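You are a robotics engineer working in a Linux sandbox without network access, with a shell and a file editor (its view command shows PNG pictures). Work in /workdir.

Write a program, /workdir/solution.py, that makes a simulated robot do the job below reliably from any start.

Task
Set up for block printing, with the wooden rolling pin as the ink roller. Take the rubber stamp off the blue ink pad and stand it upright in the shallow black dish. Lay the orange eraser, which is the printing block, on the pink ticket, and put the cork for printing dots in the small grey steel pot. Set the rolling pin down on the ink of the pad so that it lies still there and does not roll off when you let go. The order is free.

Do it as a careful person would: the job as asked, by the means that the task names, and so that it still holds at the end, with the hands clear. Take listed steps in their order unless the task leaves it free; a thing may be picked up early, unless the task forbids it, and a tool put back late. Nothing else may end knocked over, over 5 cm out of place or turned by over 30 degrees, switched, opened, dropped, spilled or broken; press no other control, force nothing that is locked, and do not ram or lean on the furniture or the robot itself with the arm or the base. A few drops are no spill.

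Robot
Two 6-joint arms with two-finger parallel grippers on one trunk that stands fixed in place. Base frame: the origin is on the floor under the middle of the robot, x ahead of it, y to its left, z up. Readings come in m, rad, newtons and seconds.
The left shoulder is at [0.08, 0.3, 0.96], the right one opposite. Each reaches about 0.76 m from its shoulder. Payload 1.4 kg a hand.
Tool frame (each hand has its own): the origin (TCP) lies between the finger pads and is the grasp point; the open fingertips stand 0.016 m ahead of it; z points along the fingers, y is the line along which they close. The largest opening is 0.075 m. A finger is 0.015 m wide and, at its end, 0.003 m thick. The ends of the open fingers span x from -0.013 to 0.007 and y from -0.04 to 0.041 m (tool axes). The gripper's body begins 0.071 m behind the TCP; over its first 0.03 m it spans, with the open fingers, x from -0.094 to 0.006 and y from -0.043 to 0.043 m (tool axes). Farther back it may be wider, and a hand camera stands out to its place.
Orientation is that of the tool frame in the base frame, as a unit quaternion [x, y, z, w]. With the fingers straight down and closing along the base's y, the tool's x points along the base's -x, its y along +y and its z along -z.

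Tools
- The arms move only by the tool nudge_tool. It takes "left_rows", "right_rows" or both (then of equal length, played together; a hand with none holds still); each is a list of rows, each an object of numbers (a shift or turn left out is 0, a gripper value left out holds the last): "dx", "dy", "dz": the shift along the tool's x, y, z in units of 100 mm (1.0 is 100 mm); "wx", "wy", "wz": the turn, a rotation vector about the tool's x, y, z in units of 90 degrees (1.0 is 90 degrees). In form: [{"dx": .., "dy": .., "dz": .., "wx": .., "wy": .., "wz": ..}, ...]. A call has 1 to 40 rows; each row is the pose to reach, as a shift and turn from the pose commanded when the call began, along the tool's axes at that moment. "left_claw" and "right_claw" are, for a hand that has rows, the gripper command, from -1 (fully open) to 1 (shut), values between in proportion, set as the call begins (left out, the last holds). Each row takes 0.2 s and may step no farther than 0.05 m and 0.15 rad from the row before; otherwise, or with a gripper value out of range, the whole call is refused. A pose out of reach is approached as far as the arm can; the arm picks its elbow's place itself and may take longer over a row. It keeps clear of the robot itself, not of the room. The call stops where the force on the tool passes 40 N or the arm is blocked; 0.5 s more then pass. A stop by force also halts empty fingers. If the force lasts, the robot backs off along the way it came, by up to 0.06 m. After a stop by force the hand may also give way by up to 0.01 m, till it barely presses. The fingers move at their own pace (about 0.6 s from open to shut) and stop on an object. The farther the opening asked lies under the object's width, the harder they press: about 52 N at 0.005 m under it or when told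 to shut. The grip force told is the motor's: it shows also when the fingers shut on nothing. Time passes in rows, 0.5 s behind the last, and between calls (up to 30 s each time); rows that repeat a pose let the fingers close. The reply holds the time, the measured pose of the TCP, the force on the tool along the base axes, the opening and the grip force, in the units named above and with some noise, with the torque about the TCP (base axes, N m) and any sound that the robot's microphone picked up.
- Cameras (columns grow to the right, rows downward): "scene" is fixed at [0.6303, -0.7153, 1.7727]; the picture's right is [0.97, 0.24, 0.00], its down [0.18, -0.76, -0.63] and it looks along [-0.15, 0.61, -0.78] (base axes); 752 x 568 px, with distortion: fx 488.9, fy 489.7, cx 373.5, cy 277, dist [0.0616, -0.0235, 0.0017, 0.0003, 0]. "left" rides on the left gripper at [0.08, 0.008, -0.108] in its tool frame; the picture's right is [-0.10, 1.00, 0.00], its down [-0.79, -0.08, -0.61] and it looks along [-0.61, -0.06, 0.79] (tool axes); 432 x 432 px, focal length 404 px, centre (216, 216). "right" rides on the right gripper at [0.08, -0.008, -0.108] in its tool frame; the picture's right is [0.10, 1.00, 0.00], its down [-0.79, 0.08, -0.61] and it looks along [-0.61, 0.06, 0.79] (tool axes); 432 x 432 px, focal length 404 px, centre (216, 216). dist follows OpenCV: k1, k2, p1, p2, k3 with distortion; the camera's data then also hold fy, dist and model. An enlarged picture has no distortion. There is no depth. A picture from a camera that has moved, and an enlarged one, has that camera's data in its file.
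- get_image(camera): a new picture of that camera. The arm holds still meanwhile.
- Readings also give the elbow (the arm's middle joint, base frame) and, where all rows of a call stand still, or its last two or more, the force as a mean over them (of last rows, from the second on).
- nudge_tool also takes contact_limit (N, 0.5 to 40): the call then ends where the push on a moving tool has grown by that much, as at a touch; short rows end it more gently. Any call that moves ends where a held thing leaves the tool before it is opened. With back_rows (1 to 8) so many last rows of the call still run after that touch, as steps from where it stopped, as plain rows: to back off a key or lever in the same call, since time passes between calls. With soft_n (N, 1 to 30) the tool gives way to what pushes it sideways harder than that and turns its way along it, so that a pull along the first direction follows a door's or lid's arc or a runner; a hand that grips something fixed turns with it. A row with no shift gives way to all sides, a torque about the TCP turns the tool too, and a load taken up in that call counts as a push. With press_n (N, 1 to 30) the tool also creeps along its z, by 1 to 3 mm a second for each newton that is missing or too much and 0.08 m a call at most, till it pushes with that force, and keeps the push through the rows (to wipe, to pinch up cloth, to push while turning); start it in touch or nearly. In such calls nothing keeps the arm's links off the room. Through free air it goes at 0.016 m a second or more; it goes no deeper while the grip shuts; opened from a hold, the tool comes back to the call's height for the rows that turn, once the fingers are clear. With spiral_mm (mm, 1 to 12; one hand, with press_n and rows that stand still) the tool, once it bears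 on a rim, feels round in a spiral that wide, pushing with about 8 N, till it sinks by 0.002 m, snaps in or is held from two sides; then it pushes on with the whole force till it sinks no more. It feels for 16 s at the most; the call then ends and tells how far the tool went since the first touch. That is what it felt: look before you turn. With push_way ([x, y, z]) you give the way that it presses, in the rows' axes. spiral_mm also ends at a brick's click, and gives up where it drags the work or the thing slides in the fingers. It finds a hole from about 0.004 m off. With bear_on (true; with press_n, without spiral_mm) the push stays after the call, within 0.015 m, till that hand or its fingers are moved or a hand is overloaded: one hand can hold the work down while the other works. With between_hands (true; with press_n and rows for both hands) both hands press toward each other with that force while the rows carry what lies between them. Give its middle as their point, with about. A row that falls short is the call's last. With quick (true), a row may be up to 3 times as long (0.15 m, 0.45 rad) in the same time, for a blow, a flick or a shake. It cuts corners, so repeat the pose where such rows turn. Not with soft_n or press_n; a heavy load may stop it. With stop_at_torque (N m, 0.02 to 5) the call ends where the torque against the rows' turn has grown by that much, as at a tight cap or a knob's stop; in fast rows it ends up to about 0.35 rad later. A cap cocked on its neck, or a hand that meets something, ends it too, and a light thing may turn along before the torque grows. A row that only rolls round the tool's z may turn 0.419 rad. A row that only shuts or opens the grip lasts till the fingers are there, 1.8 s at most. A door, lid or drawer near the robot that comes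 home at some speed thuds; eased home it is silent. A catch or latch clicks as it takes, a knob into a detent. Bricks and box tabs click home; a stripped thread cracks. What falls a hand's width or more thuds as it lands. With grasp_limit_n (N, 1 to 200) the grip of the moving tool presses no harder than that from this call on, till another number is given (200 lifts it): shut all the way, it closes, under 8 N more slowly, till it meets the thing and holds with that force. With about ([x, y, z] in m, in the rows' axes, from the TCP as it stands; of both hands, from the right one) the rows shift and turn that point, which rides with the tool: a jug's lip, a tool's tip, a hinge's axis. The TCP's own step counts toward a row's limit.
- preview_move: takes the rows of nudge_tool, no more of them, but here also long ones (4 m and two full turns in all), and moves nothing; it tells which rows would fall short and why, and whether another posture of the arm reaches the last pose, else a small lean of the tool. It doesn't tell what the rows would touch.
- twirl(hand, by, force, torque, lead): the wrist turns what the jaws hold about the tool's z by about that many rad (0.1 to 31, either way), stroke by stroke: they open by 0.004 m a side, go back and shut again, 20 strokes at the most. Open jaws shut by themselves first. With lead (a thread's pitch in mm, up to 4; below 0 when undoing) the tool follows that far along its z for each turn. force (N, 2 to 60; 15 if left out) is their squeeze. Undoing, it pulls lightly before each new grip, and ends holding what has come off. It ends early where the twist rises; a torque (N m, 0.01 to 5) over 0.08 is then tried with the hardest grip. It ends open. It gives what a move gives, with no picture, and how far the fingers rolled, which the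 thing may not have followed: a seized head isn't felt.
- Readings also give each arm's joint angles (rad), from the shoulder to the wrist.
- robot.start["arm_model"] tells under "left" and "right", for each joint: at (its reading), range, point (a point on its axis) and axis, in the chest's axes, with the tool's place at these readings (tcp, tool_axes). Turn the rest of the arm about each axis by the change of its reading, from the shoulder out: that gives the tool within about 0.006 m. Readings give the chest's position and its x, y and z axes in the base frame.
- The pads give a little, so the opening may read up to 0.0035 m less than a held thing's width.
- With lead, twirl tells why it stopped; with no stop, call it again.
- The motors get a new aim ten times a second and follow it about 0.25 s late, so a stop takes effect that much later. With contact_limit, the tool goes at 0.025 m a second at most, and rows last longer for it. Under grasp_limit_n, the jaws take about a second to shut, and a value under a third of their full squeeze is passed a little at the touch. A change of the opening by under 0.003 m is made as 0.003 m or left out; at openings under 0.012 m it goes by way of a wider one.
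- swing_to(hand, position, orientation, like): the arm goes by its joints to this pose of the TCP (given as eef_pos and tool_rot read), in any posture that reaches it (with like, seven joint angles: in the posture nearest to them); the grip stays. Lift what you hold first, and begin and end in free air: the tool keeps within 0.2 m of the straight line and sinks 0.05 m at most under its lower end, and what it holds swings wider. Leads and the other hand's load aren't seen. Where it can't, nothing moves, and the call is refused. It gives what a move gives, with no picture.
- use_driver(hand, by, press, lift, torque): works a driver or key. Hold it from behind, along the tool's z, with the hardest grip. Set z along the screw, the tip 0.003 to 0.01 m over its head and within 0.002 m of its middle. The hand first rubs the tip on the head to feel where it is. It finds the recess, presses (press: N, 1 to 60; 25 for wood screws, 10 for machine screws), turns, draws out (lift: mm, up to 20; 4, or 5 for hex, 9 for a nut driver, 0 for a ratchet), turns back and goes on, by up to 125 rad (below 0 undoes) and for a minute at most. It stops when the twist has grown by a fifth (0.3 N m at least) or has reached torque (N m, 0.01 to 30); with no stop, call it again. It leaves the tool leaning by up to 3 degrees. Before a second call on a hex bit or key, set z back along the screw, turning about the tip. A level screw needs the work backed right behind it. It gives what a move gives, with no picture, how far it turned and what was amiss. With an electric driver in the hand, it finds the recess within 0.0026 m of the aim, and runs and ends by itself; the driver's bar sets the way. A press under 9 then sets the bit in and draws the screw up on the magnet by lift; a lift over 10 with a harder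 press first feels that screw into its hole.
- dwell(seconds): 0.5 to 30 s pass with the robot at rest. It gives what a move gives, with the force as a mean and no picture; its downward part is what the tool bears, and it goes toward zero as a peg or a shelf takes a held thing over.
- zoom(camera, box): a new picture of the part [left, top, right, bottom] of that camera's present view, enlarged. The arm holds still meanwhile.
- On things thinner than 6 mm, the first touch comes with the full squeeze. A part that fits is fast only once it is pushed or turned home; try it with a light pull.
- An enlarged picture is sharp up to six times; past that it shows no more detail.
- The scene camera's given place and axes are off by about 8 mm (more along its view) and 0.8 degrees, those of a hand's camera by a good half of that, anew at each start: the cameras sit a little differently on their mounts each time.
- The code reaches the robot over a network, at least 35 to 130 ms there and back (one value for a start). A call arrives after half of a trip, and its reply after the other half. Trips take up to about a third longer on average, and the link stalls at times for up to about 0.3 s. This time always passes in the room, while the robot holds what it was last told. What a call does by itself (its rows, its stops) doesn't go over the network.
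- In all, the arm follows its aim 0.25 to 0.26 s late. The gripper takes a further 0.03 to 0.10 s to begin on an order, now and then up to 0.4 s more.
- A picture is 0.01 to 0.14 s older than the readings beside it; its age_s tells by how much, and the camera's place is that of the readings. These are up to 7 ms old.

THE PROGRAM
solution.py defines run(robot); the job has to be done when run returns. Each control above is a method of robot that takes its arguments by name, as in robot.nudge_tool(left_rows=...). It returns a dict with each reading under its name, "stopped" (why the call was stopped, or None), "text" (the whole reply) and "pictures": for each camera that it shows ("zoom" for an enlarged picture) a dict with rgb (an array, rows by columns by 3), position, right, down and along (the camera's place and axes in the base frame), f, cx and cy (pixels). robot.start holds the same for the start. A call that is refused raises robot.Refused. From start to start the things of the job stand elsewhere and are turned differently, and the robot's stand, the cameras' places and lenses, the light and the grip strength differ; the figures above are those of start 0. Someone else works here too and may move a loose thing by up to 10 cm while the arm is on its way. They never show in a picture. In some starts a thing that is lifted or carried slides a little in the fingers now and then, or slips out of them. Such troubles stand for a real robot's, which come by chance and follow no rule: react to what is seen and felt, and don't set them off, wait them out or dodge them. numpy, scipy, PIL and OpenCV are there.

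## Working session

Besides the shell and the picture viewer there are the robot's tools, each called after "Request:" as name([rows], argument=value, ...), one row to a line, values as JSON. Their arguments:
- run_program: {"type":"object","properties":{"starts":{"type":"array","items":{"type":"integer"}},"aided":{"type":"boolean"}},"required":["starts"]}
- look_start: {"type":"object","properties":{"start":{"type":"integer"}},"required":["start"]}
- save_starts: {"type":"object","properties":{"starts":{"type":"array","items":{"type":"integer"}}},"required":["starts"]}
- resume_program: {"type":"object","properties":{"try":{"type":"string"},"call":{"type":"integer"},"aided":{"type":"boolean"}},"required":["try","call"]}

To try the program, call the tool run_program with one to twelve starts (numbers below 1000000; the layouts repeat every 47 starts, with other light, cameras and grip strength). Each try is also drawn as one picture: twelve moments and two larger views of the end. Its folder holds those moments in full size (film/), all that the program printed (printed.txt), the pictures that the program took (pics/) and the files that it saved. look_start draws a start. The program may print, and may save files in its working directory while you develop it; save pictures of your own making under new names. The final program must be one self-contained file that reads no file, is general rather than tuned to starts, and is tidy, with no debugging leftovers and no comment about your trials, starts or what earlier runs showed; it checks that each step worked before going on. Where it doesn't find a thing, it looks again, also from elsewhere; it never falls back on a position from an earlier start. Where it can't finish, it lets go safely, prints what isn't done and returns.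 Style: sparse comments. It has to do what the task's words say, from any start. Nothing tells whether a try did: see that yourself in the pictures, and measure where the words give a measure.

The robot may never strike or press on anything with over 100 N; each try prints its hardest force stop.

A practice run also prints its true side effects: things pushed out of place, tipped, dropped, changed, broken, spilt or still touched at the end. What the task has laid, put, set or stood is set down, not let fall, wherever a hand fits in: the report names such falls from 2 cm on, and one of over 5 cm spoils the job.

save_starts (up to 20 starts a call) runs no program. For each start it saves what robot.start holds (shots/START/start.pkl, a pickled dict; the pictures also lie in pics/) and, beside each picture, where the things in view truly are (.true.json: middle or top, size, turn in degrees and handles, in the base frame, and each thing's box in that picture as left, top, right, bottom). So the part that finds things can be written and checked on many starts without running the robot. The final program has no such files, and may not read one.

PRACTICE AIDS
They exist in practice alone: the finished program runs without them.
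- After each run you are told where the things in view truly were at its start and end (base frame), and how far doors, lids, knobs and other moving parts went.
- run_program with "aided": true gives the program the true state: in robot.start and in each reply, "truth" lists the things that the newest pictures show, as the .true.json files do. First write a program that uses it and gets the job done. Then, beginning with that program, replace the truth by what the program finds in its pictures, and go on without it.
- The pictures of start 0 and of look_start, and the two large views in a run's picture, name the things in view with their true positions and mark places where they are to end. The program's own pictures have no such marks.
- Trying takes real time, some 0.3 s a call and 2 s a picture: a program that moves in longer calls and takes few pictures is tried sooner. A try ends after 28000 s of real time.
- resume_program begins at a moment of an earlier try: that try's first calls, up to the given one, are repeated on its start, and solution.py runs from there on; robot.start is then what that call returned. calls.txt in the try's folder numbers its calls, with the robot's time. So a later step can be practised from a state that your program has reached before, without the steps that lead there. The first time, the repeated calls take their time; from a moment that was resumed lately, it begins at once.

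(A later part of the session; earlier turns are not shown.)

```bash
cd /workdir; cat src/f_arm.py src/g_plan.py
```

```text
class Arm:
    """One arm: its readings, their errors, and its moves. Poses here are true ones."""

    # Spread of the errors: joint offsets, joint sag per lever, twist of the base, twist of the camera.
    DOUBT = np.r_[[0.015] * 3, [0.04] * 3, [0.02] * 6, [0.001] * 3, 0.004, 0.02, 0, [0.0045] * 3, [0.008] * 3]
    # How far friction holds each joint behind its command.
    LAG = np.array([0.1, 0.4, 0.12, 0.12, 0.22, 0.2]) * DEG

    def __init__(self, robot, side):
        self.robot, self.side = robot, side
        self.linkage = Linkage(robot.start["arm_model"][side], np.array(robot.start["chest position"]))
        self.errors, self.tip, self.drift = np.zeros(len(self.DOUBT)), Pose(), Pose()
        self.read(robot.start)
        self.mount = self.reading.inverse() * View.of(robot.start["pictures"][side]).pose
        self.command, self.target, self.astray = self.reading, self.q, True
        self.bias, self.heading = np.zeros(6), np.zeros(6)

    def read(self, reply):
        value = lambda name: reply[f"{self.side}_{name}"]
        self.reading = Pose(value("eef_pos"), Rotation.from_quat(value("tool_rot")).as_matrix())
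        self.q, self.gap = self.linkage.solve(self.reading)[0], value("finger_gap")

    def deviation(self, q):
        points, axes = self.linkage.hinges(q)
        hand = self.linkage.forward(q).apply(np.array([(-0.03, 0, -0.1)]))
        levers = (np.cross(UP, hand - points) * axes).sum(-1)
        return self.errors[:6] + self.errors[6:12] * levers

    def base(self):
        foot = Pose(self.linkage.points[0])
        return foot.moved(self.errors[12:18]) * foot.inverse()

    def flange(self, q):
        return self.base() * self.linkage.forward(q + self.deviation(q))

    def camera(self, q):
        return self.flange(q) * self.mount.moved(self.errors[18:])

    def tool(self, q):
        return self.drift * self.flange(q) * self.tip

    def reach(self, pose):
        """How far within reach tool poses are (m)."""
        q, slack = self.linkage.solve((self.drift * self.base()).inverse() * pose * self.tip.inverse())
        q = q - self.errors[:6]
        room = np.minimum(q - self.linkage.range[:, 0], self.linkage.range[:, 1] - q).min(-1)
        return np.minimum(slack, 0.1 * room)

    def joints(self, pose):
        q = self.linkage.solve((self.drift * self.base()).inverse() * pose * self.tip.inverse())[0]
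        return q - self.deviation(q - self.errors[:6])

    def picture(self, picture):
        """The angles at which the hand's picture was taken, and the picture with the hand masked."""
        view = View.of(picture)
        q = self.linkage.solve(view.pose * self.mount.inverse())[0]
        view.pose = self.camera(q)
        view.mask[340:] = 0
        for side in (-1, 1):
            view.hide((self.flange(q) * self.tip).apply(finger_corners(self.gap, side)), 0.001 if self.errors.any() else 0.004)
        return q, view

    def hide_in(self, view):
        tool, hinges = self.tool(self.q), self.linkage.hinges(self.q)[0]
        for side in (-1, 1):
            view.hide(tool.apply(finger_corners(self.gap, side)), 0.003)
        for first, last, margin in ((0, 9, 0.022), (9, 12, 0.04), (12, 15, 0.012), (15, 16, 0.025)):
            view.hide(tool.apply(BALLS[~IN_FINGER][first:last]), margin)
        for i, margin in enumerate((0.06, 0.06, 0.08, 0.05, 0.05)):
            view.hide(hinges[i:i + 2], margin)

    def find_fingers(self, pictures):
        """Places the open fingers by their outline in the hand's pictures."""
        stand = Pose(2 * UP)
        views = [View.of(picture) for picture in pictures]
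        for view in views:
            view.pose = stand * self.mount.moved(self.errors[18:])
        fingers = Thing("fingers", [Wire(FINGER_EDGE * [1, side, 1], 0.003) for side in (-1, 1)], [], 0)
        pose, score, _ = fit(fingers, stand, views, np.diag([0.006] * 3 + [0, 0, 0.03])[[0, 1, 2, 5]], rounds=4)
        self.tip = pose.shifted(-stand.p)
        return score

    def call(self, control, **arguments):
        try:
            reply = control(**arguments)
        except self.robot.Refused as refusal:
            raise Trouble(f"the {self.side} arm could not move: {refusal}")
        self.read(reply)
        if reply["stopped"]:
            self.command, self.target, self.astray = self.reading, self.q, True
            raise Trouble(f"the {self.side} arm was {reply['stopped']}")

    def swing(self, q):
        """Goes by the joints, after which the commanded pose is known exactly."""
        pose = self.linkage.forward(q)
        self.call(self.robot.swing_to, hand=self.side, position=pose.p.tolist(), like=np.insert(q, 2, 0).tolist(),
                  orientation=Rotation.from_matrix(pose.R).as_quat().tolist())
        self.command, self.target, self.astray = pose, q, False
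        self.heading = np.clip((q - self.q) / self.LAG, -1, 1)

    def play(self, poses, **options):
        path = [self.command]
        for pose in poses:
            twist = path[-1].twist_to(pose)
            count = int(max(length(twist[:3]) / 0.045, length(twist[3:]) / 0.14)) + 1
            path += [path[-1].moved(twist * (k + 1) / count) for k in range(count)]
        for first in range(1, len(path), 24):
            part = path[first:first + 24]
            steps = [self.command.inverse() * pose for pose in part]
            rows = [dict(zip(("dx", "dy", "dz", "wx", "wy", "wz"), np.r_[s.p / 0.1, rotvec(s.R) / (90 * DEG)].tolist()))
                    for s in steps]
            self.call(self.robot.nudge_tool, **{f"{self.side}_rows": rows}, **options)
            self.command = part[-1]

    def follow(self, waypoints, pace):
        """Goes through joint angles at a pace in m a row, leading each joint by its lag, and eases in."""
        path = np.vstack([self.q, waypoints])
        path = np.vstack([np.linspace(a, b, 8, endpoint=False) for a, b in zip(path, path[1:])] + [path[-1]])
        poses = self.linkage.forward(path)
        twists = poses[:-1].twist_to(poses[1:])
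        way = np.r_[0, np.cumsum(np.maximum(length(twists[:, :3]), 0.3 * length(twists[:, 3:])) + 1e-9)]
        marks = [way[-1]]
        while (step := min(pace, 0.001 + 0.6 * (way[-1] - marks[0]), 0.002 + 0.5 * marks[0])) < marks[0]:
            marks.insert(0, marks[0] - step)
        rows = np.array([np.interp(marks, way, column) for column in path.T]).T
        aims = []
        for before, q in zip(np.vstack([self.q, rows]), rows):
            self.heading = np.clip(self.heading + (q - before) / (0.1 * DEG), -1, 1)
            aims.append(q + self.bias + self.LAG * self.heading)
        self.target = path[-1]
        self.play(self.linkage.forward(np.array(aims)))

    def line(self, pose, pace=0.006):
        start = self.tool(self.q)
        twist = start.twist_to(pose)
        count = int(length(twist[:3]) / 0.01) + 1
        self.follow([self.joints(start.moved(twist * (k + 1) / count)) for k in range(count)], pace)

    def settle(self, pose, tolerance, tries=5):
        """Goes straight to the pose, learning what the arm falls short by; returns the error left."""
        for _ in range(tries):
            self.line(pose)
            self.bias = np.clip(self.bias + 0.85 * (self.target - self.q), -2.5 * DEG, 2.5 * DEG)
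            error = self.tool(self.q).p - pose.p
            if length(error) < tolerance:
                break
        return error

    def unload(self, bias):
        """Hands a load over to its support by easing back to the bias of the empty hand."""
        aims = np.linspace(self.target + self.bias, self.q + bias, 8) + self.LAG * self.heading
        self.bias = bias
        self.play(self.linkage.forward(aims))

    def wait(self, seconds):
        self.read(self.robot.dwell(seconds=seconds))

    def grip(self, gap, **options):
        options[f"{self.side}_claw"] = float(np.clip(1 - 2 * gap / OPEN, -1, 1))
        self.play([self.command] * 3, **options)


# Ways to take each thing: places on it (mm), headings against its long axis and the most skew (degrees),
# width (mm), the lean that is still easy (degrees), and a cost.
GRIPS = {
    "stamp": [([(0, 0, 62)], np.arange(0, 360, 10), 0, 31, 14, 0)],
    "fallen stamp": [([(0, 0, 61)], [heading], 15, 31, 8, 0) for heading in (0, 180)],
    "pin": [([(0, 0, 0)], [0, 180], 0, 55, 20, 0)],
    "eraser": [(grid(span(16, 8), [0], [0]), [0, 180], 35, 22, 8, 0), ([(0, 0, 0)], [90, 270], 5, 62, 3, 3)],
    "cork": [(grid(span(10, 5), [0], [0]), [0, 180], 30, 20, 12, 0), ([(0, 0, 0)], [90, 270], 10, 40, 6, 1.5)],
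}
GOALS = {"stamp": "dish", "cork": "pot", "eraser": "ticket", "pin": "pad"}
SMALL = ("eraser", "cork")
FLOORS = {"dish": 0.005, "pot": 0.003, "ticket": 0.002, "pad": 0.016}
Move = namedtuple("Move", "cost tool hover gap")
Plan = namedtuple("Plan", "cost arm pick width")


def attitude(heading, lean, tilt):
    """Fingers down, tilted forward about their closing line and leant sideways."""
    return about(UP, heading) @ about(EX, lean) @ about(EY, -tilt) @ DOWN


def shortfall(value, wanted, scale):
    return (np.maximum(wanted - value, 0) / scale) ** 2


def nearness(points, radii, obstacles):
    free = np.full(points.shape[:-2], 0.05)
    for thing in obstacles:
        if length(points[..., ::5, :] - thing.pose.p).min() < thing.radius + 0.1:
            free = np.minimum(free, (thing.distance(points) - radii).min(-1))
    return free


def room(tools, gap, obstacles, fingers_low=True):
    """The free distance round the hand at each pose."""
    points = hand_points(tools, gap)
    height = points[..., 2] - RADII - COUNTER + 0.02 * fingers_low * IN_FINGER
    return np.minimum(height.min(-1), nearness(points, RADII, obstacles))


def grips(thing):
    """Yields the width and the tool poses that take the thing alike, with their openings and costs."""
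    kind, axis = (f"fallen {thing.name}", thing.pose.R[:, 2]) if thing.is_upset() else (thing.name, thing.pose.R[:, 0])
    bottom = thing.pose.apply(thing.skin)[:, 2].min()
    tilts = np.r_[-20:40:5, 40:53:2.5] if kind in SMALL else np.r_[-45:71:5]
    for places, headings, most_skew, width, easy_lean, extra in GRIPS.get(kind, []):
        places = np.array(places) / 1000
        place, heading, skew = grid(np.arange(len(places)), headings, span(most_skew, 5)).T
        centres, skew = thing.pose.apply(places)[place.astype(int)], skew * DEG
        heading = np.arctan2(axis[1], axis[0]) + heading * DEG + skew
        flat = extra + (skew / (20 * DEG)) ** 2 + (places[place.astype(int), 0] / 0.014) ** 2
        for lean, tilt in grid(span(2 * easy_lean, easy_lean / 3), tilts) * DEG:
            R = attitude(heading, lean, tilt)
            spare = 0.024 if thing.name == "stamp" else 0.02 - 0.02 * abs(lean) * (thing.name != "pin")
            gap = np.minimum(width / 1000 / np.cos(skew) + 0.024 * np.tan(abs(skew)) + spare, OPEN)
            tools = Pose(centres - R @ ([0, 0, 0.01] if kind in SMALL else [-0.004, 0, 0]), R)
            lift = bottom + 0.0005 - (hand_points(tools, gap)[..., 2] - RADII)[:, IN_FINGER].min(-1)
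            tools = tools.shifted(np.outer(lift if kind in SMALL else np.maximum(lift, 0), UP))
            closing = R[..., 1]
            aside = ((centres - tools.p) * closing).sum(-1) / (1 - closing[:, 2] ** 2)
            tools = tools.shifted(closing * [1, 1, 0] * aside[:, None])
            yield width / 1000, tools, gap, flat + (lean / (easy_lean * DEG)) ** 2 + (tilt / (45 * DEG)) ** 2


def settled(hold, thing):
    """A thing's pose in the tool's frame once the fingers have centred it and turned it to lie along them."""
    if thing.name == "stamp":
        return hold.shifted(-EY * hold.apply(0.062 * UP[None])[0, 1])
    axis = hold.R[:, 0]
    square = np.sign(axis[1]) * EY if abs(axis[1]) > 0.8 else unit(axis * [1, 0, 1])
    R = turn(np.cross(axis, square)) @ hold.R
    return Pose(hold.p * [1, 0, 1], R)


def resting(thing, spots, turns):
    """The thing's poses for every pair of a spot to rest on and a rotation, with the indices of both."""
    i, j = grid(np.arange(len(spots)), np.arange(len(turns))).T
    depth = (turns[:, 2] @ thing.skin.T).min(-1)
    return Pose(spots[i] - np.outer(depth[j], UP), turns[j]), i, j


def goal_poses(thing, goal, beside):
    """Poses in which the thing may be left on its goal, and their costs."""
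    floor = goal.pose.shifted(UP * FLOORS[goal.name])
    if thing.name == "pin":
        offsets = grid(span(0.02, 0.01), span(0.008, 0.008), [0])
        yaw = span(90, 5) * DEG
        poses, i, j = resting(thing, floor.apply(offsets), about(UP, goal.pose.yaw + yaw))
        cost = (length(offsets / [0.015, 0.007, 1]) ** 2)[i] + 2 * np.hypot(1, yaw[j] / (15 * DEG)) - 2
        cost += shortfall(nearness(poses.apply(thing.skin), 0, beside), 0.009, 0.002)
        k, flip, roll = grid(np.argsort(cost)[:150], [0, 180], span(45, 5)).T
        k = k.astype(int)
        return Pose(poses.p[k], poses.R[k] @ about(UP, flip * DEG) @ about(EX, roll * DEG)), cost[k]
    if thing.name == "stamp":
        offsets = np.vstack([circle(0, 0, 1), circle(0.009, 0)])
        yaw, roll, pitch = grid(np.arange(0, 360, 10), span(6, 6), span(6, 6)).T * DEG
        poses, i, j = resting(thing, floor.apply(offsets), about(UP, yaw) @ about(EX, roll) @ about(EY, pitch))
        return poses, 1.5 * (i > 0) + (np.hypot(roll, pitch)[j] / (4 * DEG)) ** 2
    offsets = grid(span(0.045, 0.015), span(0.024, 0.012), [0])
    yaw, roll, pitch = grid(np.arange(0, 360, 15), span(12, 12), span(10, 10)).T * DEG
    poses, i, j = resting(thing, floor.apply(offsets), about(UP, yaw) @ about(EX, roll) @ about(EY, pitch))
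    corners = floor.local(poses.apply(grid([-0.031, 0.031], [-0.011, 0.011], [0])))
    inside = ([0.0635, 0.038] - abs(corners[..., :2])).min((1, 2))
    return poses, (shortfall(inside, 0.006, 0.007) + (length(offsets)[i] / 0.03) ** 2
                   + (roll[j] / (10 * DEG)) ** 2 + (pitch[j] / (7 * DEG)) ** 2)


def pot_tools(arm, load, pot):
    """Tool poses that hold the cork low in the pot, and their costs."""
    way = pot.pose.p - arm.linkage.points[0]
    heading, lean, tilt, depth = grid(np.arctan2(way[1], way[0]) / DEG + span(110, 22), span(36, 6),
                                      np.arange(-18, 43, 6), [0.02, 0.026, 0.032, 0.038, 0.044]).T
    R = attitude(heading * DEG, lean * DEG, tilt * DEG)
    points = np.concatenate([hand_points(Pose(R=R), 0.03)[:, IN_FINGER], Pose(R=R).apply(load[::4])], 1)
    bottom = points[..., 2].min(1)
    inside = (points[..., 2] < (bottom + depth + 0.004)[:, None])[..., None]
    middle = (np.where(inside, points, -1).max(1) + np.where(inside, points, 1).min(1)) / 2
    tools = Pose(pot.pose.p + np.c_[-middle[:, :2], 0.065 - depth - bottom], R)
    fall = tools.apply(load[::4])[..., 2].min(1) - pot.pose.p[2] - FLOORS["pot"]
    return tools, (np.maximum(fall - 0.014, 0) / 0.008) ** 2 + (np.hypot(lean, tilt) / 30) ** 2


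def best_move(arm, tools, gap, cost, obstacles, rise, load=None, limit=np.inf, floor=None):
    """The cheapest tool pose that the arm reaches with room to spare, on its way in as well."""
    slack = arm.reach(tools)
    cost = np.where(slack > 0.003, cost + shortfall(slack, 0.012, 0.007), np.inf)
    gap, order, best = np.broadcast_to(gap, cost.shape), np.argsort(cost), None
    for first in range(0, min(len(order), 1500), 50):
        some = order[first:first + 50]
        some = some[cost[some] < limit]
        if not len(some):
            break
        ends = tools[some]
        inward, closing = unit((arm.linkage.points[0] - ends.p) * [1, 1, 0]), ends.R[..., 1]
        away = np.full_like(inward, np.nan)
        for slant in (0.9, 0.6, 0.4, 0.2, 0):
            way = UP + slant * inward
            way -= closing * (way * closing).sum(-1, keepdims=True)
            way *= rise / way[:, 2:]
            reached = arm.reach(ends.shifted(way)) > np.minimum(slack[some], 0.008) - 0.001
            away[reached] = way[reached]
        stages = ends.shifted(np.linspace(0, 1, 6)[:, None, None] * np.nan_to_num(away))
        free = room(stages, gap[some], obstacles).min(0)
        if load is not None:
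            beside = [thing for thing in obstacles if thing is not floor]
            free = np.minimum(free, nearness(stages.apply(load), 0, beside).min(0))
        total = cost[some] + shortfall(free, 0.009, 0.0035)
        total[(free < 0.002) | np.isnan(away[:, 0])] = np.inf
        i = total.argmin()
        if total[i] < limit:
            limit = total[i]
            best = Move(limit, ends[i], ends[i].shifted(away[i]), gap[some[i]])
    return best


def margin(tools, free, slope, wanted):
    """By how much a path keeps the wanted distance, which it may build up from both ends at a slope."""
    ramps = [length(tools.p - tools.p[end]) * slope + free[end] - 0.004 for end in (0, -1)]
    return (free - np.minimum(np.minimum(*ramps), wanted)).min()


def route(arm, q, gap, obstacles, load=None):
    """Joint waypoints to q, with the shoulder raised just enough to pass over everything."""
    best = -np.inf, None
    ends = arm.tool(np.array([arm.q, q]))
    for level in np.r_[0, ends.p[:, 2].min() + np.r_[0.02:0.13:0.02, 0.16, 0.2]]:
        lever = length((ends.p - arm.linkage.points[1])[:, :2])
        lifts = np.outer(np.maximum(level - ends.p[:, 2], 0) / lever, SHOULDER)
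        corners = np.array([arm.q, arm.q - lifts[0], q - lifts[1], q])
        tools = arm.tool(np.vstack([np.linspace(a, b, n) for a, b, n in zip(corners, corners[1:], (6, 50, 6))]))
        free = room(tools, gap, obstacles, fingers_low=False)
        if load is not None:
            points = tools.apply(load)
            free = np.minimum.reduce([free, nearness(points, 0, obstacles), points[..., 2].min(-1) - COUNTER])
        spare = margin(tools, free, 0.3, 0.022)
        if load is None:
            spare = min(spare, margin(tools, (hand_points(tools, gap)[..., 2] - RADII).min(-1) - COUNTER, 0.5, 0.1))
        if spare > best[0]:
            best = spare, corners[1:]
        if spare > 0:
            break
    return best[1]


class Planner:
    """Chooses grips and releases among the things as they stand."""

    def __init__(self, scene):
        self.scene, self.arms, self.things = scene, scene.arms, scene.things

    def obstacles(self, but=None):
        return [thing for thing in self.scene.placed() if thing.name != "ticket" and thing is not but]

    def onto_goal(self, thing):
        goal = self.things[GOALS[thing.name]]
        if not goal.pose:
            raise Trouble(f"the {goal.name} is not to be found")
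        beside = [other for other in self.obstacles(thing) if other is not goal]
        return goal, None if thing.name == "cork" else goal_poses(thing, goal, beside)

    def aside(self, thing):
        """Poses on bare wood from which the thing is easily taken on to its goal, and their costs."""
        goal = self.things[GOALS[thing.name]].pose or thing.pose
        shoulder = min((arm.linkage.points[0] for arm in self.arms), key=lambda p: length(p - goal.p))
        spots = grid(np.arange(0.45, 0.68, 0.02), np.arange(-0.24, 0.3, 0.02), [COUNTER])
        way = (spots - shoulder)[:, :2]
        cost = shortfall(0.47, length(way), 0.08) + (length(spots - thing.pose.p) / 0.25) ** 2
        poses, i, j = resting(thing, spots, about(UP, np.arange(0, 360, 15) * DEG))
        askew = wrap(2 * (poses.yaw - np.arctan2(way[i, 1], way[i, 0]))) / 2
        cost = cost[i] + (askew / (30 * DEG)) ** 2 * (thing.name in SMALL)
        free, edges = self.scene.clearing(thing, poses)
        cost += shortfall(free, 0.035, 0.01) + shortfall(edges, 0.07, 0.018)
        best = np.argsort(cost)[:400]
        roll, pitch = grid(span(*{"stamp": (6, 6), "eraser": (12, 12)}.get(thing.name, (45, 15))), span(8, 8)).T * DEG
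        k, m = grid(best, np.arange(len(roll))).T
        R = poses.R[k] @ about(EX, roll[m]) @ about(EY, pitch[m])
        poses = Pose(spots[i[k]] - np.outer((R[:, 2] @ thing.skin.T).min(-1), UP), R)
        return None, (poses, cost[k] + (pitch[m] / (7 * DEG)) ** 2 + (roll[m] / roll.max()) ** 2)

    def vantage(self, arm, point):
        """A tool pose from which the hand's camera looks down on the point."""
        heading, lean, tilt, distance = grid(np.arange(0, 360, 20), span(30, 15), span(40, 10), [0.2, 0.26]).T
        R = attitude(heading * DEG, lean * DEG, tilt * DEG)
        sight = R @ arm.mount.R @ unit(np.array([0, -0.2, 1]))
        tools = Pose(point - distance[:, None] * sight - R @ arm.mount.p, R)
        cost = (np.arccos(-sight[:, 2]) / (15 * DEG)) ** 2 + distance + shortfall(tools.p[:, 2], COUNTER + 0.12, 0.02)
        return best_move(arm, tools, arm.gap, cost, self.obstacles(), 0.001)

    def drag(self, thing):
        """How to draw a thing nearer or tip it flat under the shut fingertips: arm, move, and shift."""
        angle, distance = grid(np.arange(0, 360, 15) * DEG, np.arange(0.03, 0.11, 0.015)).T
        shifts = distance[:, None] * about(UP, angle)[..., 0]
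        stages = np.linspace(0.2, 1, 8)[:, None, None] * shifts
        free, edges = self.scene.clearing(thing, thing.pose.shifted(stages))
        far = np.min([length((thing.pose.p + shifts - arm.linkage.points[0])[:, :2]) for arm in self.arms], 0)
        worth = shortfall(0.59, far, 0.04) + shortfall(free[-1], 0.045, 0.012) + shortfall(edges[-1], 0.07, 0.018)
        worth += 100 * (free.min(0) < min(0.005, self.scene.clearing(thing, thing.pose)[0]))
        if thing.is_upset() and thing.name in SMALL:
            worth += 20 * (unit(shifts) @ thing.pose.R[:, 0]) ** 2 + (distance / 0.03) ** 2
        skin = thing.pose.apply(thing.skin)
        top = skin[skin[:, 2] > skin[:, 2].max() - 0.002]
        reach = thing.pose.R[:, 0] * [1, 1, 0] * np.ptp(top @ thing.pose.R[:, 0]) / 2
        along, heading, lean, tilt = grid(span(0.6, 0.3), np.arange(0, 360, 15), span(65, 5), span(50, 10)).T
        R = attitude(heading * DEG, lean * DEG, tilt * DEG)
        tips = hand_points(Pose(R=R), 0)[:, :4] - np.outer(RADII[:4], UP)
        tools = Pose(top.mean(0) + np.outer(along, reach) - tips[np.arange(len(R)), tips[..., 2].argmin(1)], R)
        cost = (along / 0.4) ** 2 + 4 * (1 + R[:, 2, 2])
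        for i in np.argsort(worth)[:12]:
            moves = []
            for arm in self.arms:
                able = np.flatnonzero((arm.reach(tools) > 0.003) & (arm.reach(tools.shifted(shifts[i])) > 0.003))
                if len(able) and worth[i] < 100:
                    clear = room(tools[able].shifted(stages[:, i, None]), 0, self.obstacles(thing)).min(0)
                    total = cost[able] + shortfall(clear, 0.009, 0.0025)
                    if move := best_move(arm, tools[able], 0, total, self.obstacles(thing), 0.03, limit=40):
                        moves.append((arm, move, shifts[i]))
            if moves:
                return min(moves, key=lambda item: item[1].cost)
        return None

    def pick(self, arm, thing, tools, gap, cost, limit=np.inf):
        rise = {"stamp": 0.045, "pin": 0.055}.get(thing.name, 0.04)
        return best_move(arm, tools, gap, cost, self.obstacles(), rise, limit=limit)

    def place(self, arm, thing, hold, width, target, limit=np.inf):
        """The best release of the held thing at a target: what it goes on, and its poses unless in the pot."""
        (goal, poses), load = target, hold.apply(thing.skin[::3])
        gap = min(width + (0.02 if thing.name == "pin" else 0.012), OPEN)
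        if poses is None:
            tools, cost = pot_tools(arm, hold.apply(thing.skin), goal)
            return best_move(arm, tools, gap - 0.003, cost, self.obstacles(thing), 0.06, load, limit)
        tools, cost = poses[0] * hold.inverse(), poses[1]
        if thing.name == "pin":
            cost = cost + (np.arcsin(tools.R[:, 2, 1]) / (18 * DEG)) ** 2
        rise = 0.045 if thing.name == "stamp" else 0.035
        return best_move(arm, tools, gap, cost, self.obstacles(thing), rise, load, limit, goal)

    def transfer(self, thing, target, limit):
        """The cheapest plan that brings the thing to the target."""
        options = []
        for width, tools, gap, cost in grips(thing):
            for arm in self.arms:
                reached = arm.reach(tools) > 0.003
                if reached.any():
                    options.append((cost[reached].min(), arm, width, tools, gap, cost))
        best = None
        for bound, arm, width, *grip in sorted(options, key=lambda option: option[0]):
            if bound >= limit:
                break
            if not (pick := self.pick(arm, thing, *grip, limit)):
                continue
            hold = settled(pick.tool.inverse() * thing.pose, thing)
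            if place := self.place(arm, thing, hold, width, target, limit - pick.cost):
                limit = pick.cost + place.cost
                best = Plan(limit, arm, pick, width)
        return best
```

```bash
cd /workdir; cat src/h_scene.py src/b_shapes.py; cat dev/tslip.py dev/hook.py dev/tr.sh
```

```text
PARKED = np.array([-1.4, -0.25, 1.1, 1.2, 1.57, 0])
READY = np.array([0, -0.25, 1.1, 1.2, 1.57, 0])
OUTLOOKS = np.array([[0.3, 0.4, 1, 1.2, 1.3, -1.9], [0.8, 0.5, 1.3, 0.65, 2.4, -0.9], [0.6, 0, 1.5, 1.2, 2.3, -0.6],
                     [-0.1, 0.4, 1, 1.3, 0.7, 0.8], [0.4, 0.3, 1, 1.4, 1.6, 1], [0.5, -0.1, 1.7, 0.7, 1.5, 1.7]])
FLOOR_SIZES = {"dish": 0.055, "pot": 0.035, "ticket": (0.0635, 0.038), "pad": (0.055, 0.036)}
SURE, STILL_THERE = 0.5, 0.38
SPOTS = grid(np.arange(0.36, 0.86, 0.005), np.arange(-0.64, 0.64, 0.005), [COUNTER])


class Scene:
    """What is known of the counter, and the ways of looking at it."""

    def __init__(self, robot):
        self.robot, self.things = robot, make_things()
        self.arms = [Arm(robot, side) for side in SIDES]
        self.overview = View.of(robot.start["pictures"]["scene"])
        self.twist = np.zeros(6)
        self.first = self.chart = self.bare = None
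        self.held, self.potted, self.calibrated = None, False, False

    def placed(self):
        return [thing for thing in self.things.values() if thing.pose]

    def others(self, thing):
        return [(other, other.pose) for other in self.placed() if other is not thing]

    def over(self, name, points, margin=0.0):
        """Which points lie over the floor of the dish, the pot, the ticket or the pad's ink."""
        base = self.things[name].pose
        if not base:
            return np.zeros(points.shape[:-1], bool)
        half, flat = np.array(FLOOR_SIZES[name]) - margin, abs(base.local(points)[..., :2])
        return (flat < half).all(-1) if half.size == 2 else length(flat) < half

    def rests_on(self, thing, spots):
        """The spots, raised onto what the thing would rest on there."""
        spots = spots.copy()
        for name, floor in FLOORS.items() if thing.name in GOALS else []:
            spots[self.over(name, spots), 2] = COUNTER + floor - 0.002 * (name == "pad" and thing.name != "pin")
        return spots

    def land(self, pose):
        """The held thing has left the hand in this pose; it is expected at rest straight below."""
        thing, self.held = self.held, None
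        spot = self.rests_on(thing, np.array([[*pose.p[:2], COUNTER]]))[0]
        thing.pose, thing.last_seen = Pose(spot, about(UP, pose.yaw)) * thing.rests[0], spot

    def lies_on(self, name, base, margin=0.0):
        thing = self.things[name]
        return bool(thing.pose) and thing is not self.held and bool(self.over(base, thing.pose.p, margin))

    def is_done(self, name):
        if name == "cork":
            return self.potted
        margin = {"stamp": 0.025, "eraser": 0.008, "pin": 0.016}[name]
        return self.lies_on(name, GOALS[name], margin) and not self.things[name].is_upset()

    def tile(self, x, y, half):
        """An enlarged part of the scene camera's view, with the arms masked."""
        uv = self.overview.project(grid([x - 0.25, x + 0.25], [y - half, y + half], [COUNTER]))
        size = np.array(self.overview.mask.shape[::-1])
        box = np.r_[uv.min(0).clip(0, size - 60), uv.max(0).clip(60, size)].astype(int).tolist()
        view = View.of(self.robot.zoom(camera="scene", box=box)["pictures"]["zoom"])
        view.pose = view.pose.moved(self.twist)
        for arm in self.arms:
            arm.hide_in(view)
        return view

    def tiles(self):
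        return [self.tile(0.6, y, 0.17) for y in (-0.42, -0.14, 0.14, 0.42)]

    def hand_view(self, arm):
        """Takes the hand's picture and corrects the arm's pose by it."""
        q, view = arm.picture(self.robot.get_image(camera=arm.side)["pictures"][arm.side])
        if register(self.chart, view, self.placed(), rough=False):
            arm.drift = view.pose * arm.camera(q).inverse()
        view.pose = arm.drift * arm.camera(q)
        return view

    def clearing(self, thing, poses):
        """How far the thing would lie from other things, and from the counter's edges and clutter."""
        points = poses.apply(thing.skin[::5])
        edges = sample(self.bare, (points - MAP_CORNER)[..., 1::-1] / MAP_CELL).min(-1)
        return nearness(points, 0, [other for other, _ in self.others(thing)]), edges

    def search(self, thing, views, near=None):
        """The best sighting of the thing, anywhere or within the reach of a shove from a place."""
        spots = SPOTS if near is None else SPOTS[length((SPOTS - near)[:, :2]) < 0.14]
        spots, others = self.rests_on(thing, spots), self.others(thing)
        best, ways = UNSEEN, [thing.rests] + [thing.upsets] * (thing.handled and bool(thing.upsets))

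        def rate(pose):
            score, seen, pose = judge(thing, pose, views, sliding(thing, 0.008), others)
            if "new" in views[0].maps and not (thing.pose and length(pose.p - thing.pose.p) < thing.radius):
                score -= 0.2 * (1 - sample(views[0].colour("new"), views[0].project(pose.apply(thing.skin))).mean())
            return Sighting(score * ramp(seen, 0.15, 0.4), seen, pose)

        for view, rests in product(views, ways):
            best = max([best, *map(rate, candidates(thing, view, spots, rests, others))], key=lambda s: s.score)
        return rate(best.pose) if best.score > 0.4 else UNSEEN

    def locate(self, thing, views, anywhere=False):
        """Refits the thing, or finds it elsewhere; it is lost if its place is in sight and empty."""
        stay = judge(thing, thing.pose, views, sliding(thing, 0.005), self.others(thing)) if thing.pose else UNSEEN
        best = stay if stay.seen > 0.3 else UNSEEN
        for near in ([thing.pose.p] if thing.pose else []) + [None] * anywhere:
            if near is not None or best.score < max(0.85 * thing.score, SURE):
                found = self.search(thing, views, near)
                if found.score > max(best.score + 0.03, SURE, 0.75 * thing.score):
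                    best = found
        if best.score > STILL_THERE:
            thing.pose, thing.last_seen = best.pose, best.pose.p
            thing.score = thing.score or best.score
        elif stay.seen > 0.3:
            thing.pose = None

    def loose(self):
        """The things that can be seen where they lie."""
        return [thing for thing in self.things.values()
                if thing is not self.held and not (thing.name == "cork" and self.potted)]

    def update(self, views, wanted):
        """Locates the wanted thing and any that has left its place; tells how far the farthest has moved."""
        moved = 0.0
        for thing in self.loose():
            if not (before := thing.pose):
                continue
            sharp = [view for view in views if view.grain_at(before.p) < 0.0025]
            if thing is not wanted:
                sighting = judge(thing, before, sharp, sliding(thing, 0.005), self.others(thing))
                if sighting.seen < 0.6 or sighting.score > 0.7 * thing.score:
                    continue
            self.locate(thing, views if thing is wanted else sharp)
            if thing is not wanted:
                thing.pose = thing.pose or before
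            moved = max(moved, thing.apart(before) if thing.pose else np.inf)
        return moved

    def locate_all(self, tiles):
        view = mosaic(tiles)
        if self.first:
            view.compare(self.first)
        for thing in self.loose():
            self.locate(thing, [view], anywhere=True)
        return view

    def draw_map(self, tiles):
        view = self.locate_all(tiles)
        self.first = self.first or view
        self.chart, wood = grain(view, self.placed())
        foreign = cv2.morphologyEx(np.uint8(wood == 0), cv2.MORPH_OPEN, np.ones((7, 7)))
        for thing in self.placed():
            view.hide(thing.pose.apply(thing.skin), 0.012, foreign)
        self.bare = cv2.distanceTransform(1 - foreign, cv2.DIST_L2, 3) * MAP_CELL

    def cork_in_pot(self, view):
        points = grid(span(0.03, 0.002), span(0.03, 0.002), [0.064])
        uv = view.project(self.things["pot"].pose.apply(points[length(points[:, :2]) < 0.03]))
        return np.mean(view.shows(uv) & (sample(view.colour("grey"), uv) < 0.2)) > 0.1

    def calibrate(self):
        tiles = self.tiles()
        self.draw_map(tiles)
        shots, pictures = [], {arm: [] for arm in self.arms}
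        for arm in self.arms:
            arm.follow([READY], 0.035)
            for q in OUTLOOKS:
                arm.follow([q], 0.035)
                pictures[arm].append(self.robot.get_image(camera=arm.side)["pictures"][arm.side])
                q, view = arm.picture(pictures[arm][-1])
                if matches := register(self.chart, view, self.placed(), rough=True):
                    shots.append((arm, q, view, matches))
            arm.follow([READY, PARKED], 0.035)
        self.twist = adjust(tiles[0].pose, self.arms, shots)
        for arm in self.arms:
            arm.find_fingers(pictures[arm])
        for thing in self.things.values():
            thing.pose, thing.score = None, 0.0
        self.first, self.calibrated = None, True


class Prism:
    """A convex (y, z) polygon drawn out along x."""

    def __init__(self, polygon, half, step):
        a = np.array(polygon, float)
        d = np.roll(a, -1, 0) - a
        sides = np.c_[np.zeros(len(a)), unit(d[:, ::-1] * [1, -1])]
        self.normals = np.vstack([sides, EX, -EX])
        self.levels = np.r_[(sides[:, 1:] * a).sum(1), half, half]
        rows = []
        for i, corner in enumerate(a):
            edges = [(np.r_[-half, corner], 2 * half * EX, sides[i - 1])]
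            edges += [(np.r_[s * half, corner], np.r_[0, d[i]], s * EX) for s in (-1, 1)]
            for start, run, face in edges:
                n = max(1, int(length(run) / step))
                rows += [(start + run * (k + 0.5) / n, unit(run), sides[i], face) for k in range(n)]
        self.points, self.tangents, self.first, self.second = map(np.array, zip(*rows))
        self.skin = np.vstack([self.points] + [np.c_[np.full(len(a), x), a] for x in (-half, half)])

    def distance(self, points):
        return (points @ self.normals.T - self.levels).max(-1)

    def outline(self, eye):
        ray = unit(eye[..., None, :] - self.points)
        a, b = (ray * self.first).sum(-1), (ray * self.second).sum(-1)
        weight = (np.maximum(a, b) > 0.03) * np.where(np.minimum(a, b) < 0.1, 1.0, 0.4)
        return np.broadcast_to(self.points, ray.shape), np.cross(ray, self.tangents), weight


def box(half_x, y0, y1, z0, z1, step):
    return Prism([(y0, z0), (y1, z0), (y1, z1), (y0, z1)], half_x, step)


class Lathe:
    """A (radius, height) profile in mm, turned about an axis."""

    CELL, MARGIN = 0.0005, 0.06

    def __init__(self, profile, axis, step, flanks, rings):
        profile = np.array(profile) / 1000
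        self.axis, self.u, self.v = axis, EY, np.cross(axis, EY)
        self.low = profile[:, 1].min() - self.MARGIN
        cells = (profile - [0, self.low]) / self.CELL
        size = (cells.max(0) + self.MARGIN / self.CELL).astype(int)
        solid = cv2.fillPoly(np.zeros(size[::-1], np.uint8), [np.round(cells).astype(np.int32)], 1)
        depth = lambda m: cv2.distanceTransform(m, cv2.DIST_L2, cv2.DIST_MASK_PRECISE)
        self.table = (depth(1 - solid) - np.maximum(depth(solid) - 1, 0)) * self.CELL
        rows = []
        for i in flanks:
            run = profile[i + 1] - profile[i]
            n = max(1, int(length(run) / step))
            rows += [np.r_[profile[i] + run * (k + 0.5) / n, unit(run[::-1] * [1, -1])] for k in range(n)]
        self.flank = np.array(rows).T
        rows = []
        for i in rings:
            n = max(8, int(2 * np.pi * profile[i, 0] / min(step, 0.007)))
            rows += [(*profile[i], 2 * np.pi * k / n) for k in range(n)]
        r, h, angle = np.array(rows).reshape(-1, 3).T
        self.ring, self.tangents = self.place(r, h, angle), self.place(1.0, 0.0, angle + np.pi / 2)
        r, h = np.vstack([profile, self.flank[:2].T]).T
        self.skin = self.place(r, h, np.arange(12)[:, None] * 30 * DEG).reshape(-1, 3)

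    def place(self, r, h, angle):
        parts = r * np.cos(angle), r * np.sin(angle), h + 0 * angle
        return np.stack(parts, -1) @ np.array([self.u, self.v, self.axis])

    def distance(self, points):
        r, h = np.hypot(points @ self.u, points @ self.v), points @ self.axis - self.low
        rows, columns = self.table.shape
        return self.table[np.clip(h / self.CELL + 0.5, 0, rows - 1).astype(int),
                          np.minimum(r / self.CELL + 0.5, columns - 1).astype(int)]

    def outline(self, eye):
        r, h, nr, nh = self.flank
        a, b, c = ((eye @ e)[..., None] for e in (self.u, self.v, self.axis))
        cosine = (nr * r + nh * (h - c)) / (nr * np.hypot(a, b) + 1e-9)
        angles = [np.arctan2(b, a) + s * np.arccos(np.clip(cosine, -1, 1)) for s in (-1, 1)]
        ray = unit(eye[..., None, :] - self.ring)
        points = [self.place(r, h, t) for t in angles] + [np.broadcast_to(self.ring, ray.shape)]
        normals = [self.place(nr, nh, t) for t in angles] + [np.cross(ray, self.tangents)]
        weights = [1.0 * (abs(cosine) < 1)] * 2 + [np.ones(ray.shape[:-1])]
        return np.concatenate(points, -2), np.concatenate(normals, -2), np.concatenate(weights, -1)


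class Wire:
    """A line of edges, through corners in mm, with no body."""

    def __init__(self, corners, step):
        corners = np.array(corners) / 1000
        rows = []
        for start, run in zip(corners, np.diff(corners, axis=0)):
            n = max(1, int(length(run) / step))
            rows += [(start + run * (k + 0.5) / n, unit(run)) for k in range(n)]
        self.skin, self.tangents = map(np.array, zip(*rows))

    def distance(self, points):
        return np.ones(points.shape[:-1])

    def outline(self, eye):
        return self.skin, np.cross(unit(eye - self.skin), self.tangents), np.ones(len(self.skin))


class Thing:
    """A known shape with its colours, its ways of resting or lying upset and, once found, its pose."""

    def __init__(self, name, parts, paint, period, rests=(np.eye(3),), upsets=()):
        self.name, self.parts, self.period = name, parts, period
        self.paint = [(colour, weight, np.array(points) / 1000) for colour, weight, points in paint]
        self.skin = np.vstack([part.skin for part in parts])
        self.radius = length(self.skin).max()
        self.rests, self.upsets = ([Pose(-UP * (self.skin @ R[2]).min(), R) for R in turns] for turns in (rests, upsets))
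        self.tan = any(colour in ("tan", "brown") for colour, _, _ in paint)
        self.pose, self.score, self.last_seen = None, 0.0, np.array([0.7, 0, COUNTER])
        self.handled = False

    def is_upset(self, pose=None):
        return any(abs((pose or self.pose).R[2] @ upset.R[2]) > 0.8 for upset in self.upsets)

    def distance(self, points, pose=None):
        local = (pose or self.pose).local(points)
        return np.minimum.reduce([part.distance(local) for part in self.parts])

    def apart(self, pose):
        """How far the thing's surface lies from where it would be in another pose."""
        return max(self.distance(pose.apply(self.skin)).max(), length(pose.p - self.pose.p))

    def shift_from(self, pose):
        """The smallest slide on the counter that takes the thing from a pose to where it lies."""
        angle = wrap(2 * (self.pose.yaw - pose.yaw)) / 2 if self.period and abs(pose.R[2, 0]) < 0.99 else 0
        return Pose(self.pose.p, about(UP, angle)) * Pose(-pose.p)

    def outline(self, pose, eye):
        """Points on the edges seen from the eye, the edges' normals, and weights."""
        local = (pose.inverse() * Pose(eye)).p
        points, normals, weights = zip(*(part.outline(local) for part in self.parts))
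        normals = np.concatenate(normals, -2) @ np.swapaxes(pose.R, -1, -2)
        return pose.apply(np.concatenate(points, -2)), normals, np.concatenate(weights, -1)


def circle(radius, z, count=8):
    angle = 2 * np.pi * np.arange(count) / count
    return np.c_[radius * np.cos(angle), radius * np.sin(angle), np.full(count, z)]


def make_things():
    knob = [(0, 16), (8.8, 16), (7.5, 28), (8.5, 39), (11.5, 47), (14.3, 55), (15.5, 62), (14.6, 67.6),
            (11.8, 72.3), (7, 75.9), (0, 77)]
    half_pin = [(0, 210), (8, 210), (12.8, 194), (12.8, 158), (9.5, 134), (9.5, 130), (24.5, 130), (27.5, 127)]
    pin = [(r, -h) for r, h in half_pin] + half_pin[::-1]
    dish = [(0, 0), (54, 0), (72, 27), (75, 28), (75, 31.5), (71, 32), (52, 7), (0, 7)]
    pot = [(0, 0), (35, 0), (39.5, 4), (40, 60), (42.8, 63), (40, 66), (37.5, 64.5), (36, 60), (36, 3), (0, 3)]
    hexagon = circle(0.011, 0, 6)[:, :2]
    things = [
        Thing("ticket", [box(0.0635, -0.038, 0.038, 0, 0.0012, 0.01)],
              [("pink", 1, grid([-57, 0, 57], [-32, 0, 32], [1]))], np.pi),
        Thing("pad", [box(0.055, -0.036, 0.036, 0, 0.0155, 0.01), box(0.055, 0.037, 0.108, 0, 0.006, 0.01)],
              [("blue", 0.6, grid([-42, -20, 20, 42], [-23, 23], [14])),
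               ("dark", 0.4, grid([-45, 0, 45], [55, 98], [3]))], 2 * np.pi),
        Thing("dish", [Lathe(dish, UP, 0.012, [1], [4])],
              [("dark", 1, np.vstack([circle(68, 30, 12), circle(35, 25)])),
               ("dark", -0.5, circle(100, 15, 12))], 0),
        Thing("pot", [Lathe(pot, UP, 0.007, [2], [4, 6])],
              [("grey", 0.6, circle(40, 66, 12)), ("shade", 0.5, circle(22, 65)),
               ("grey", -0.4, circle(54, 65)), ("dark", -0.2, circle(40, 66, 12))], 0),
        Thing("pin", [Lathe(pin, EX, 0.012, [1, 2, 3, 7, 11, 12, 13], [1, 7, 8, 14])],
              [("tan", 1.2, np.vstack([grid(span(110, 44), [-15, 15], [0]), grid([-190, -160, 160, 190], [0], [0])])),
               ("wood", 0.45, grid([-190, -110, -55, 0, 55, 110, 190], [0], [0])),
               ("tan", -0.9, np.vstack([grid(span(110, 44), [-50, 50], [0]), grid([-170, 170], [-30, 30], [0])]))], np.pi),
        Thing("stamp", [box(0.03, -0.015, 0.015, 0.003, 0.016, 0.006), box(0.0285, -0.0135, 0.0135, 0, 0.003, 0.012),
                        Lathe(knob, UP, 0.003, range(1, 10), [])],
              [("brown", 1, np.vstack([circle(8, 62, 6), grid([0], [0], [30, 42, 52]), grid([-21, 21], [0], [16])])),
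               ("brown", -0.5, np.vstack([circle(28, 62, 6), circle(48, 10, 6)]))], np.pi,
              upsets=[turn(s * DEG * tip) for tip in (90 * EX, 68 * EX, 109 * EY) for s in (-1, 1)]),
        Thing("eraser", [box(0.031, -0.011, 0.011, -0.006, 0.006, 0.004)],
              [("orange", 0.7, grid([-25, -12, 2], [-6, 6], [6])),
               ("grey", 0.3, grid([16, 25], [-6, 6], [6]))], 2 * np.pi, upsets=[about(EX, 90 * DEG)]),
        Thing("cork", [Prism(hexagon, 0.02, 0.004)],
              [("tan", 1, grid([-15, 0, 15], [-5, 5], [0])),
               ("tan", -0.6, np.vstack([grid([-12, 12], [-24, 24], [0]), grid([-33, 33], [0], [0])]))], np.pi,
              rests=[np.eye(3), about(EX, 30 * DEG)], upsets=[about(EY, 90 * DEG)]),
    ]
    return {thing.name: thing for thing in things}


FINGER_EDGE = np.array([(-33, 38.7, -13), (-14, 37.65, 8), (-6, 37.5, 16), (5.7, 37.25, 16), (6.3, 39.9, 15.7),
                        (10.4, 42.3, -16), (12.2, 46.25, -30)])
FINGER_PLATE = np.array([(6.5, 16, 2.5), (-6, 16, 2.5), (-21, 0, 3.5), (-47, -28, 9), (-100, -57, 18),
                         (17, -60, 18), (12.2, -30, 9), (10.4, -16, 5)]) / 1000  # x, z, thickness


def finger_corners(gap, side):
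    x, z, thick = FINGER_PLATE.T
    return np.vstack([np.c_[x, side * (gap / 2 + share * thick), z] for share in (0, 1)])


def hand_balls():
    """Balls that fill the shut hand: centres, radii, and how each moves as the fingers open."""
    finger = [(5.3, 14.8, 1.2), (-5, 14.8, 1.2), (6, 7, 1.6), (-12, 8, 1.6), (7, -1, 1.8), (-19, 0, 1.8),
              (7.5, -9, 2.2), (-26, -7, 2.2), (8, -16, 2.5), (-33, -15, 3), (8, -24, 3.6), (-39, -22, 3.6),
              (8, -32, 4.6), (-45, -30, 4.6), (-12, -14, 2.5), (-18, -30, 4.6), (8, -44, 6.5), (-62, -42, 6.5),
              (-28, -45, 6.5), (8, -58, 9), (-88, -58, 9), (-40, -60, 9)]
    balls = [(x, side * r, z, r, side * 500) for x, z, r in finger for side in (-1, 1)]
    balls += [(x, y, -86, 17, 0) for x in (-79, -44, -9) for y in (-34, 0, 34)]
    balls += [(-44, 0, z, 36, 0) for z in (-120, -155, -190)]
    balls += [(x, 0, -120, r, 0) for x, r in ((10, 10), (35, 10), (60, 10), (89, 21))]
    balls = np.array(balls) / 1000
    return balls[:, :3], balls[:, 3], balls[:, 4:] * EY


BALLS, RADII, SPREAD = hand_balls()
IN_FINGER = SPREAD[:, 1] != 0


def hand_points(tools, gap):
    return tools.apply(BALLS + SPREAD * np.asarray(gap)[..., None, None])




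_done=set();_line_up=Job.line_up
def _slip(s,arm,thing,target):
    if thing.name in _done: return _line_up(s,arm,thing,target)
    _done.add(thing.name)
    rng=np.random.default_rng(int(s.scene.overview.rgb.sum())%100000+len(_done))
    move=s.planner.place(arm,thing,s.hold,arm.gap+.002,target(thing))
    way=np.vstack([arm.q,route(arm,arm.joints(move.hover),arm.gap,s.planner.obstacles(thing),s.hold.apply(thing.skin[::3]))])
    u=rng.uniform(.15,1);arm.follow([way[1],way[1]+u*(way[2]-way[1])],.02)
    _say('TESTSLIP',thing.name,round(u,2),(arm.tool(arm.q)*s.hold).p*1e3)
    arm.grip(OPEN);arm.grip(0);raise Trouble('test slip')
Job.line_up=_slip


import pickle as _pk, time as _tm
np.set_printoptions(linewidth=200,suppress=True,precision=1)
_V=[];_R=[None];_LOG=[]
def _say(*a): _LOG.append(' '.join(map(str,(f"{_R[0].last['time']:.0f}s #{_R[0].n}",)+a)))
class Logged:
    def __init__(s,r): s._r=r;s.start=r.start;s.Refused=r.Refused;s.log=[('start',{},r.start)];s.last=r.start;s.n=0;s.truth={}
    def __getattr__(s,n):
        f=getattr(s._r,n)
        def g(**k):
            r=f(**k);s.log.append((n,k,r));s.n+=1
            if 'time' in r:s.last=r
            if r.get('stopped'):_say('STOPPED',r['stopped'])
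            for t in r.get('truth',[]):s.truth[t['name']+('_top' if 'top' in t else '')]=t
            return r
        return g
def _ang(R):
    lean=np.arcsin(R[2,1]);h=np.arctan2(-R[0,1],R[1,1]);M=about(EX,-lean)@about(UP,-h)@R@DOWN
    return f'h{h/DEG:.0f} l{lean/DEG:.0f} t{-np.arctan2(M[0,2],M[0,0])/DEG:.0f}'
def _wrap(cls,name,before=None,after=None):
    f=getattr(cls,name)
    def g(*a,**k):
        x=before(*a,**k) if before else None
        r=f(*a,**k)
        if after:after(r,x,*a,**k)
        return r
    setattr(cls,name,g)
def _draw(view,things):
    im=view.rgb[...,::-1].copy();im[view.mask==0]=im[view.mask==0]*.7+np.array([40,0,40])
    for t in things:
        P,N,W=t.outline(t.pose,view.pose.p);k=(W>0)&~hidden(P,view.pose.p,[(t,t.pose)])&(view.pose.local(P)[:,2]>.02)
        for u in view.project(P[k]): cv2.circle(im,(int(round(u[0])),int(round(u[1]))),1,(0,255,0),-1)
    return im
_J={};_judge=judge
def judge(thing,*a):
    r=_judge(thing,*a);_J.setdefault(thing.name,[]).append(r);return r
def _upd(r,x,s,views,*a,**k):
    _say('  see',' '.join(f"{n[:3]} {v[0].score:.2f}/{v[0].seen:.1f}"+(f">{max(z.score for z in v[1:]):.2f}" if v[1:] else '') for n,v in _J.items() if v[0].seen>0 or v[1:]),f'moved {r*1e3:.0f}','UPSET '+str(u) if (u:=[t.name for t in s.placed() if t.is_upset()]) else '','LOST '+str(m) if (m:=[n for n,t in s.things.items() if not t.pose and t in s.loose()]) else '');_J.clear()
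    ims=[_draw(v,s.placed()) for v in views];ims=[cv2.resize(i,(i.shape[1]*480//i.shape[0],480)) if i.shape[1]<1000 else i[60:620] for i in ims]
    _V.append((_R[0].n,[(v.rgb,v.pose.p,v.pose.R,v.focal,v.centre,v.mask) for v in views],{n:t.pose and (t.pose.p,t.pose.R) for n,t in s.things.items()},s.held and s.held.name))
    cv2.imwrite(f'see{_R[0].n:03d}.jpg',np.hstack(ims))
_wrap(Scene,'update',None,_upd)
_wrap(Scene,'locate_all',None,lambda r,x,s,t:_upd(0,x,s,[r]))
_wrap(Job,'peek',None,lambda r,x,s,p:_say('PEEK',p*1e3,bool(r)))
_reg=register
def register(chart,view,things,rough):
    p=view.pose;r=_reg(chart,view,things,rough);m=Pose([0,0,.135])
    if not rough or not r:_say('  reg',len(r[0]) if r else None,(p*m).twist_to(view.pose*m)*np.repeat([1e3,1/DEG],3))
    return r
_wrap(Scene,'calibrate',None,lambda r,x,s:_say('calibrated tips',[a.tip.p*1e3 for a in s.arms]))
_wrap(Job,'take',lambda s,t,p:_say('TAKE',t.name,p.arm.side,f'{p.pick.cost:.1f}/{p.cost:.1f}',_ang(p.pick.tool.R),p.pick.tool.p*1e3,f'gap {p.pick.gap*1e3:.0f}'),lambda r,x,s,t,p:_say('  gripped gap',p.arm.gap,'hold',s.hold.p*1e3))
_wrap(Planner,'drag',None,lambda r,x,s,t:r and _say('DRAG',t.name,r[0].side,f'{r[1].cost:.1f}',_ang(r[1].tool.R),r[1].tool.p*1e3,r[2]*1e3))
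_wrap(Arm,'unload',lambda a,b:a.tool(a.q).p,lambda r,x,a,b:_say('  unload shift',(a.tool(a.q).p-x)*1e3))
_wrap(Job,'put',lambda s,a,t,g:_say('PUT',g.__name__))
_wrap(Job,'descend',None,lambda r,x,s,a,h,t,stop:_say('  down',_ang(t.R),f'stop {stop*1e3:.0f} at',(a.tool(a.q).p-t.p)*1e3))
_wrap(Job,'press',None,lambda r,x,s,a,t,*m:_say('  pressed at',(a.tool(a.q).p-t.p)*1e3,'aim',round((a.tool(a.target).p-t.p)[2]*1e3),'F',_R[0].last[a.side+'_ft_force']))
_wrap(Arm,'grip',lambda a,*k,**o:a.tool(a.q).p,lambda r,x,a,g,**o:_say(f'  grip {g*1e3:.0f} ->',a.gap*1e3,'shift',(a.tool(a.q).p-x)*1e3))
_wrap(Job,'look',lambda s,a,*t:s.hold,lambda r,x,s,a,*t:s.scene.held and x is not s.hold and _say('  slid',x.twist_to(s.hold)*np.repeat([1e3,1/DEG],3)))
_print=print
def print(*a): _say('PRINT',*a);_print(*a)
_run=run
def run(robot):
    r=_R[0]=Logged(robot);t=_tm.time();c=_tm.process_time()
    try:_run(r)
    except Exception as e:
        import traceback;_print('CRASH',repr(e),[f'{f.name}:{f.lineno}' for f in traceback.extract_tb(e.__traceback__)][-5:])
    finally:
        _print('real',round(_tm.time()-t),'cpu',round(_tm.process_time()-c),'sim',r.last['time'],'calls',r.n);_pk.dump(r.log,open('log.pkl','wb'))
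        _pk.dump(_V,open('views.pkl','wb'))
        open('trace.txt','w').write('\n'.join(_LOG)+'\n')
#!/bin/bash
# tr.sh RUNDIR [lines]: short trace
grep -E "TAKE|TESTSLIP|DRAG|PRINT|STOP|UPSET|LOST|slid" /workdir/runs/$1/trace.txt | sed -E 's/see .* moved/moved/; s/ +/ /g' | cut -c1-100 | awk '{k=$0; sub(/^[0-9]+s #[0-9]+ (moved [0-9]+ )?/,"",k); if(k!=p)print; p=k}' | head -${2:-40}
```

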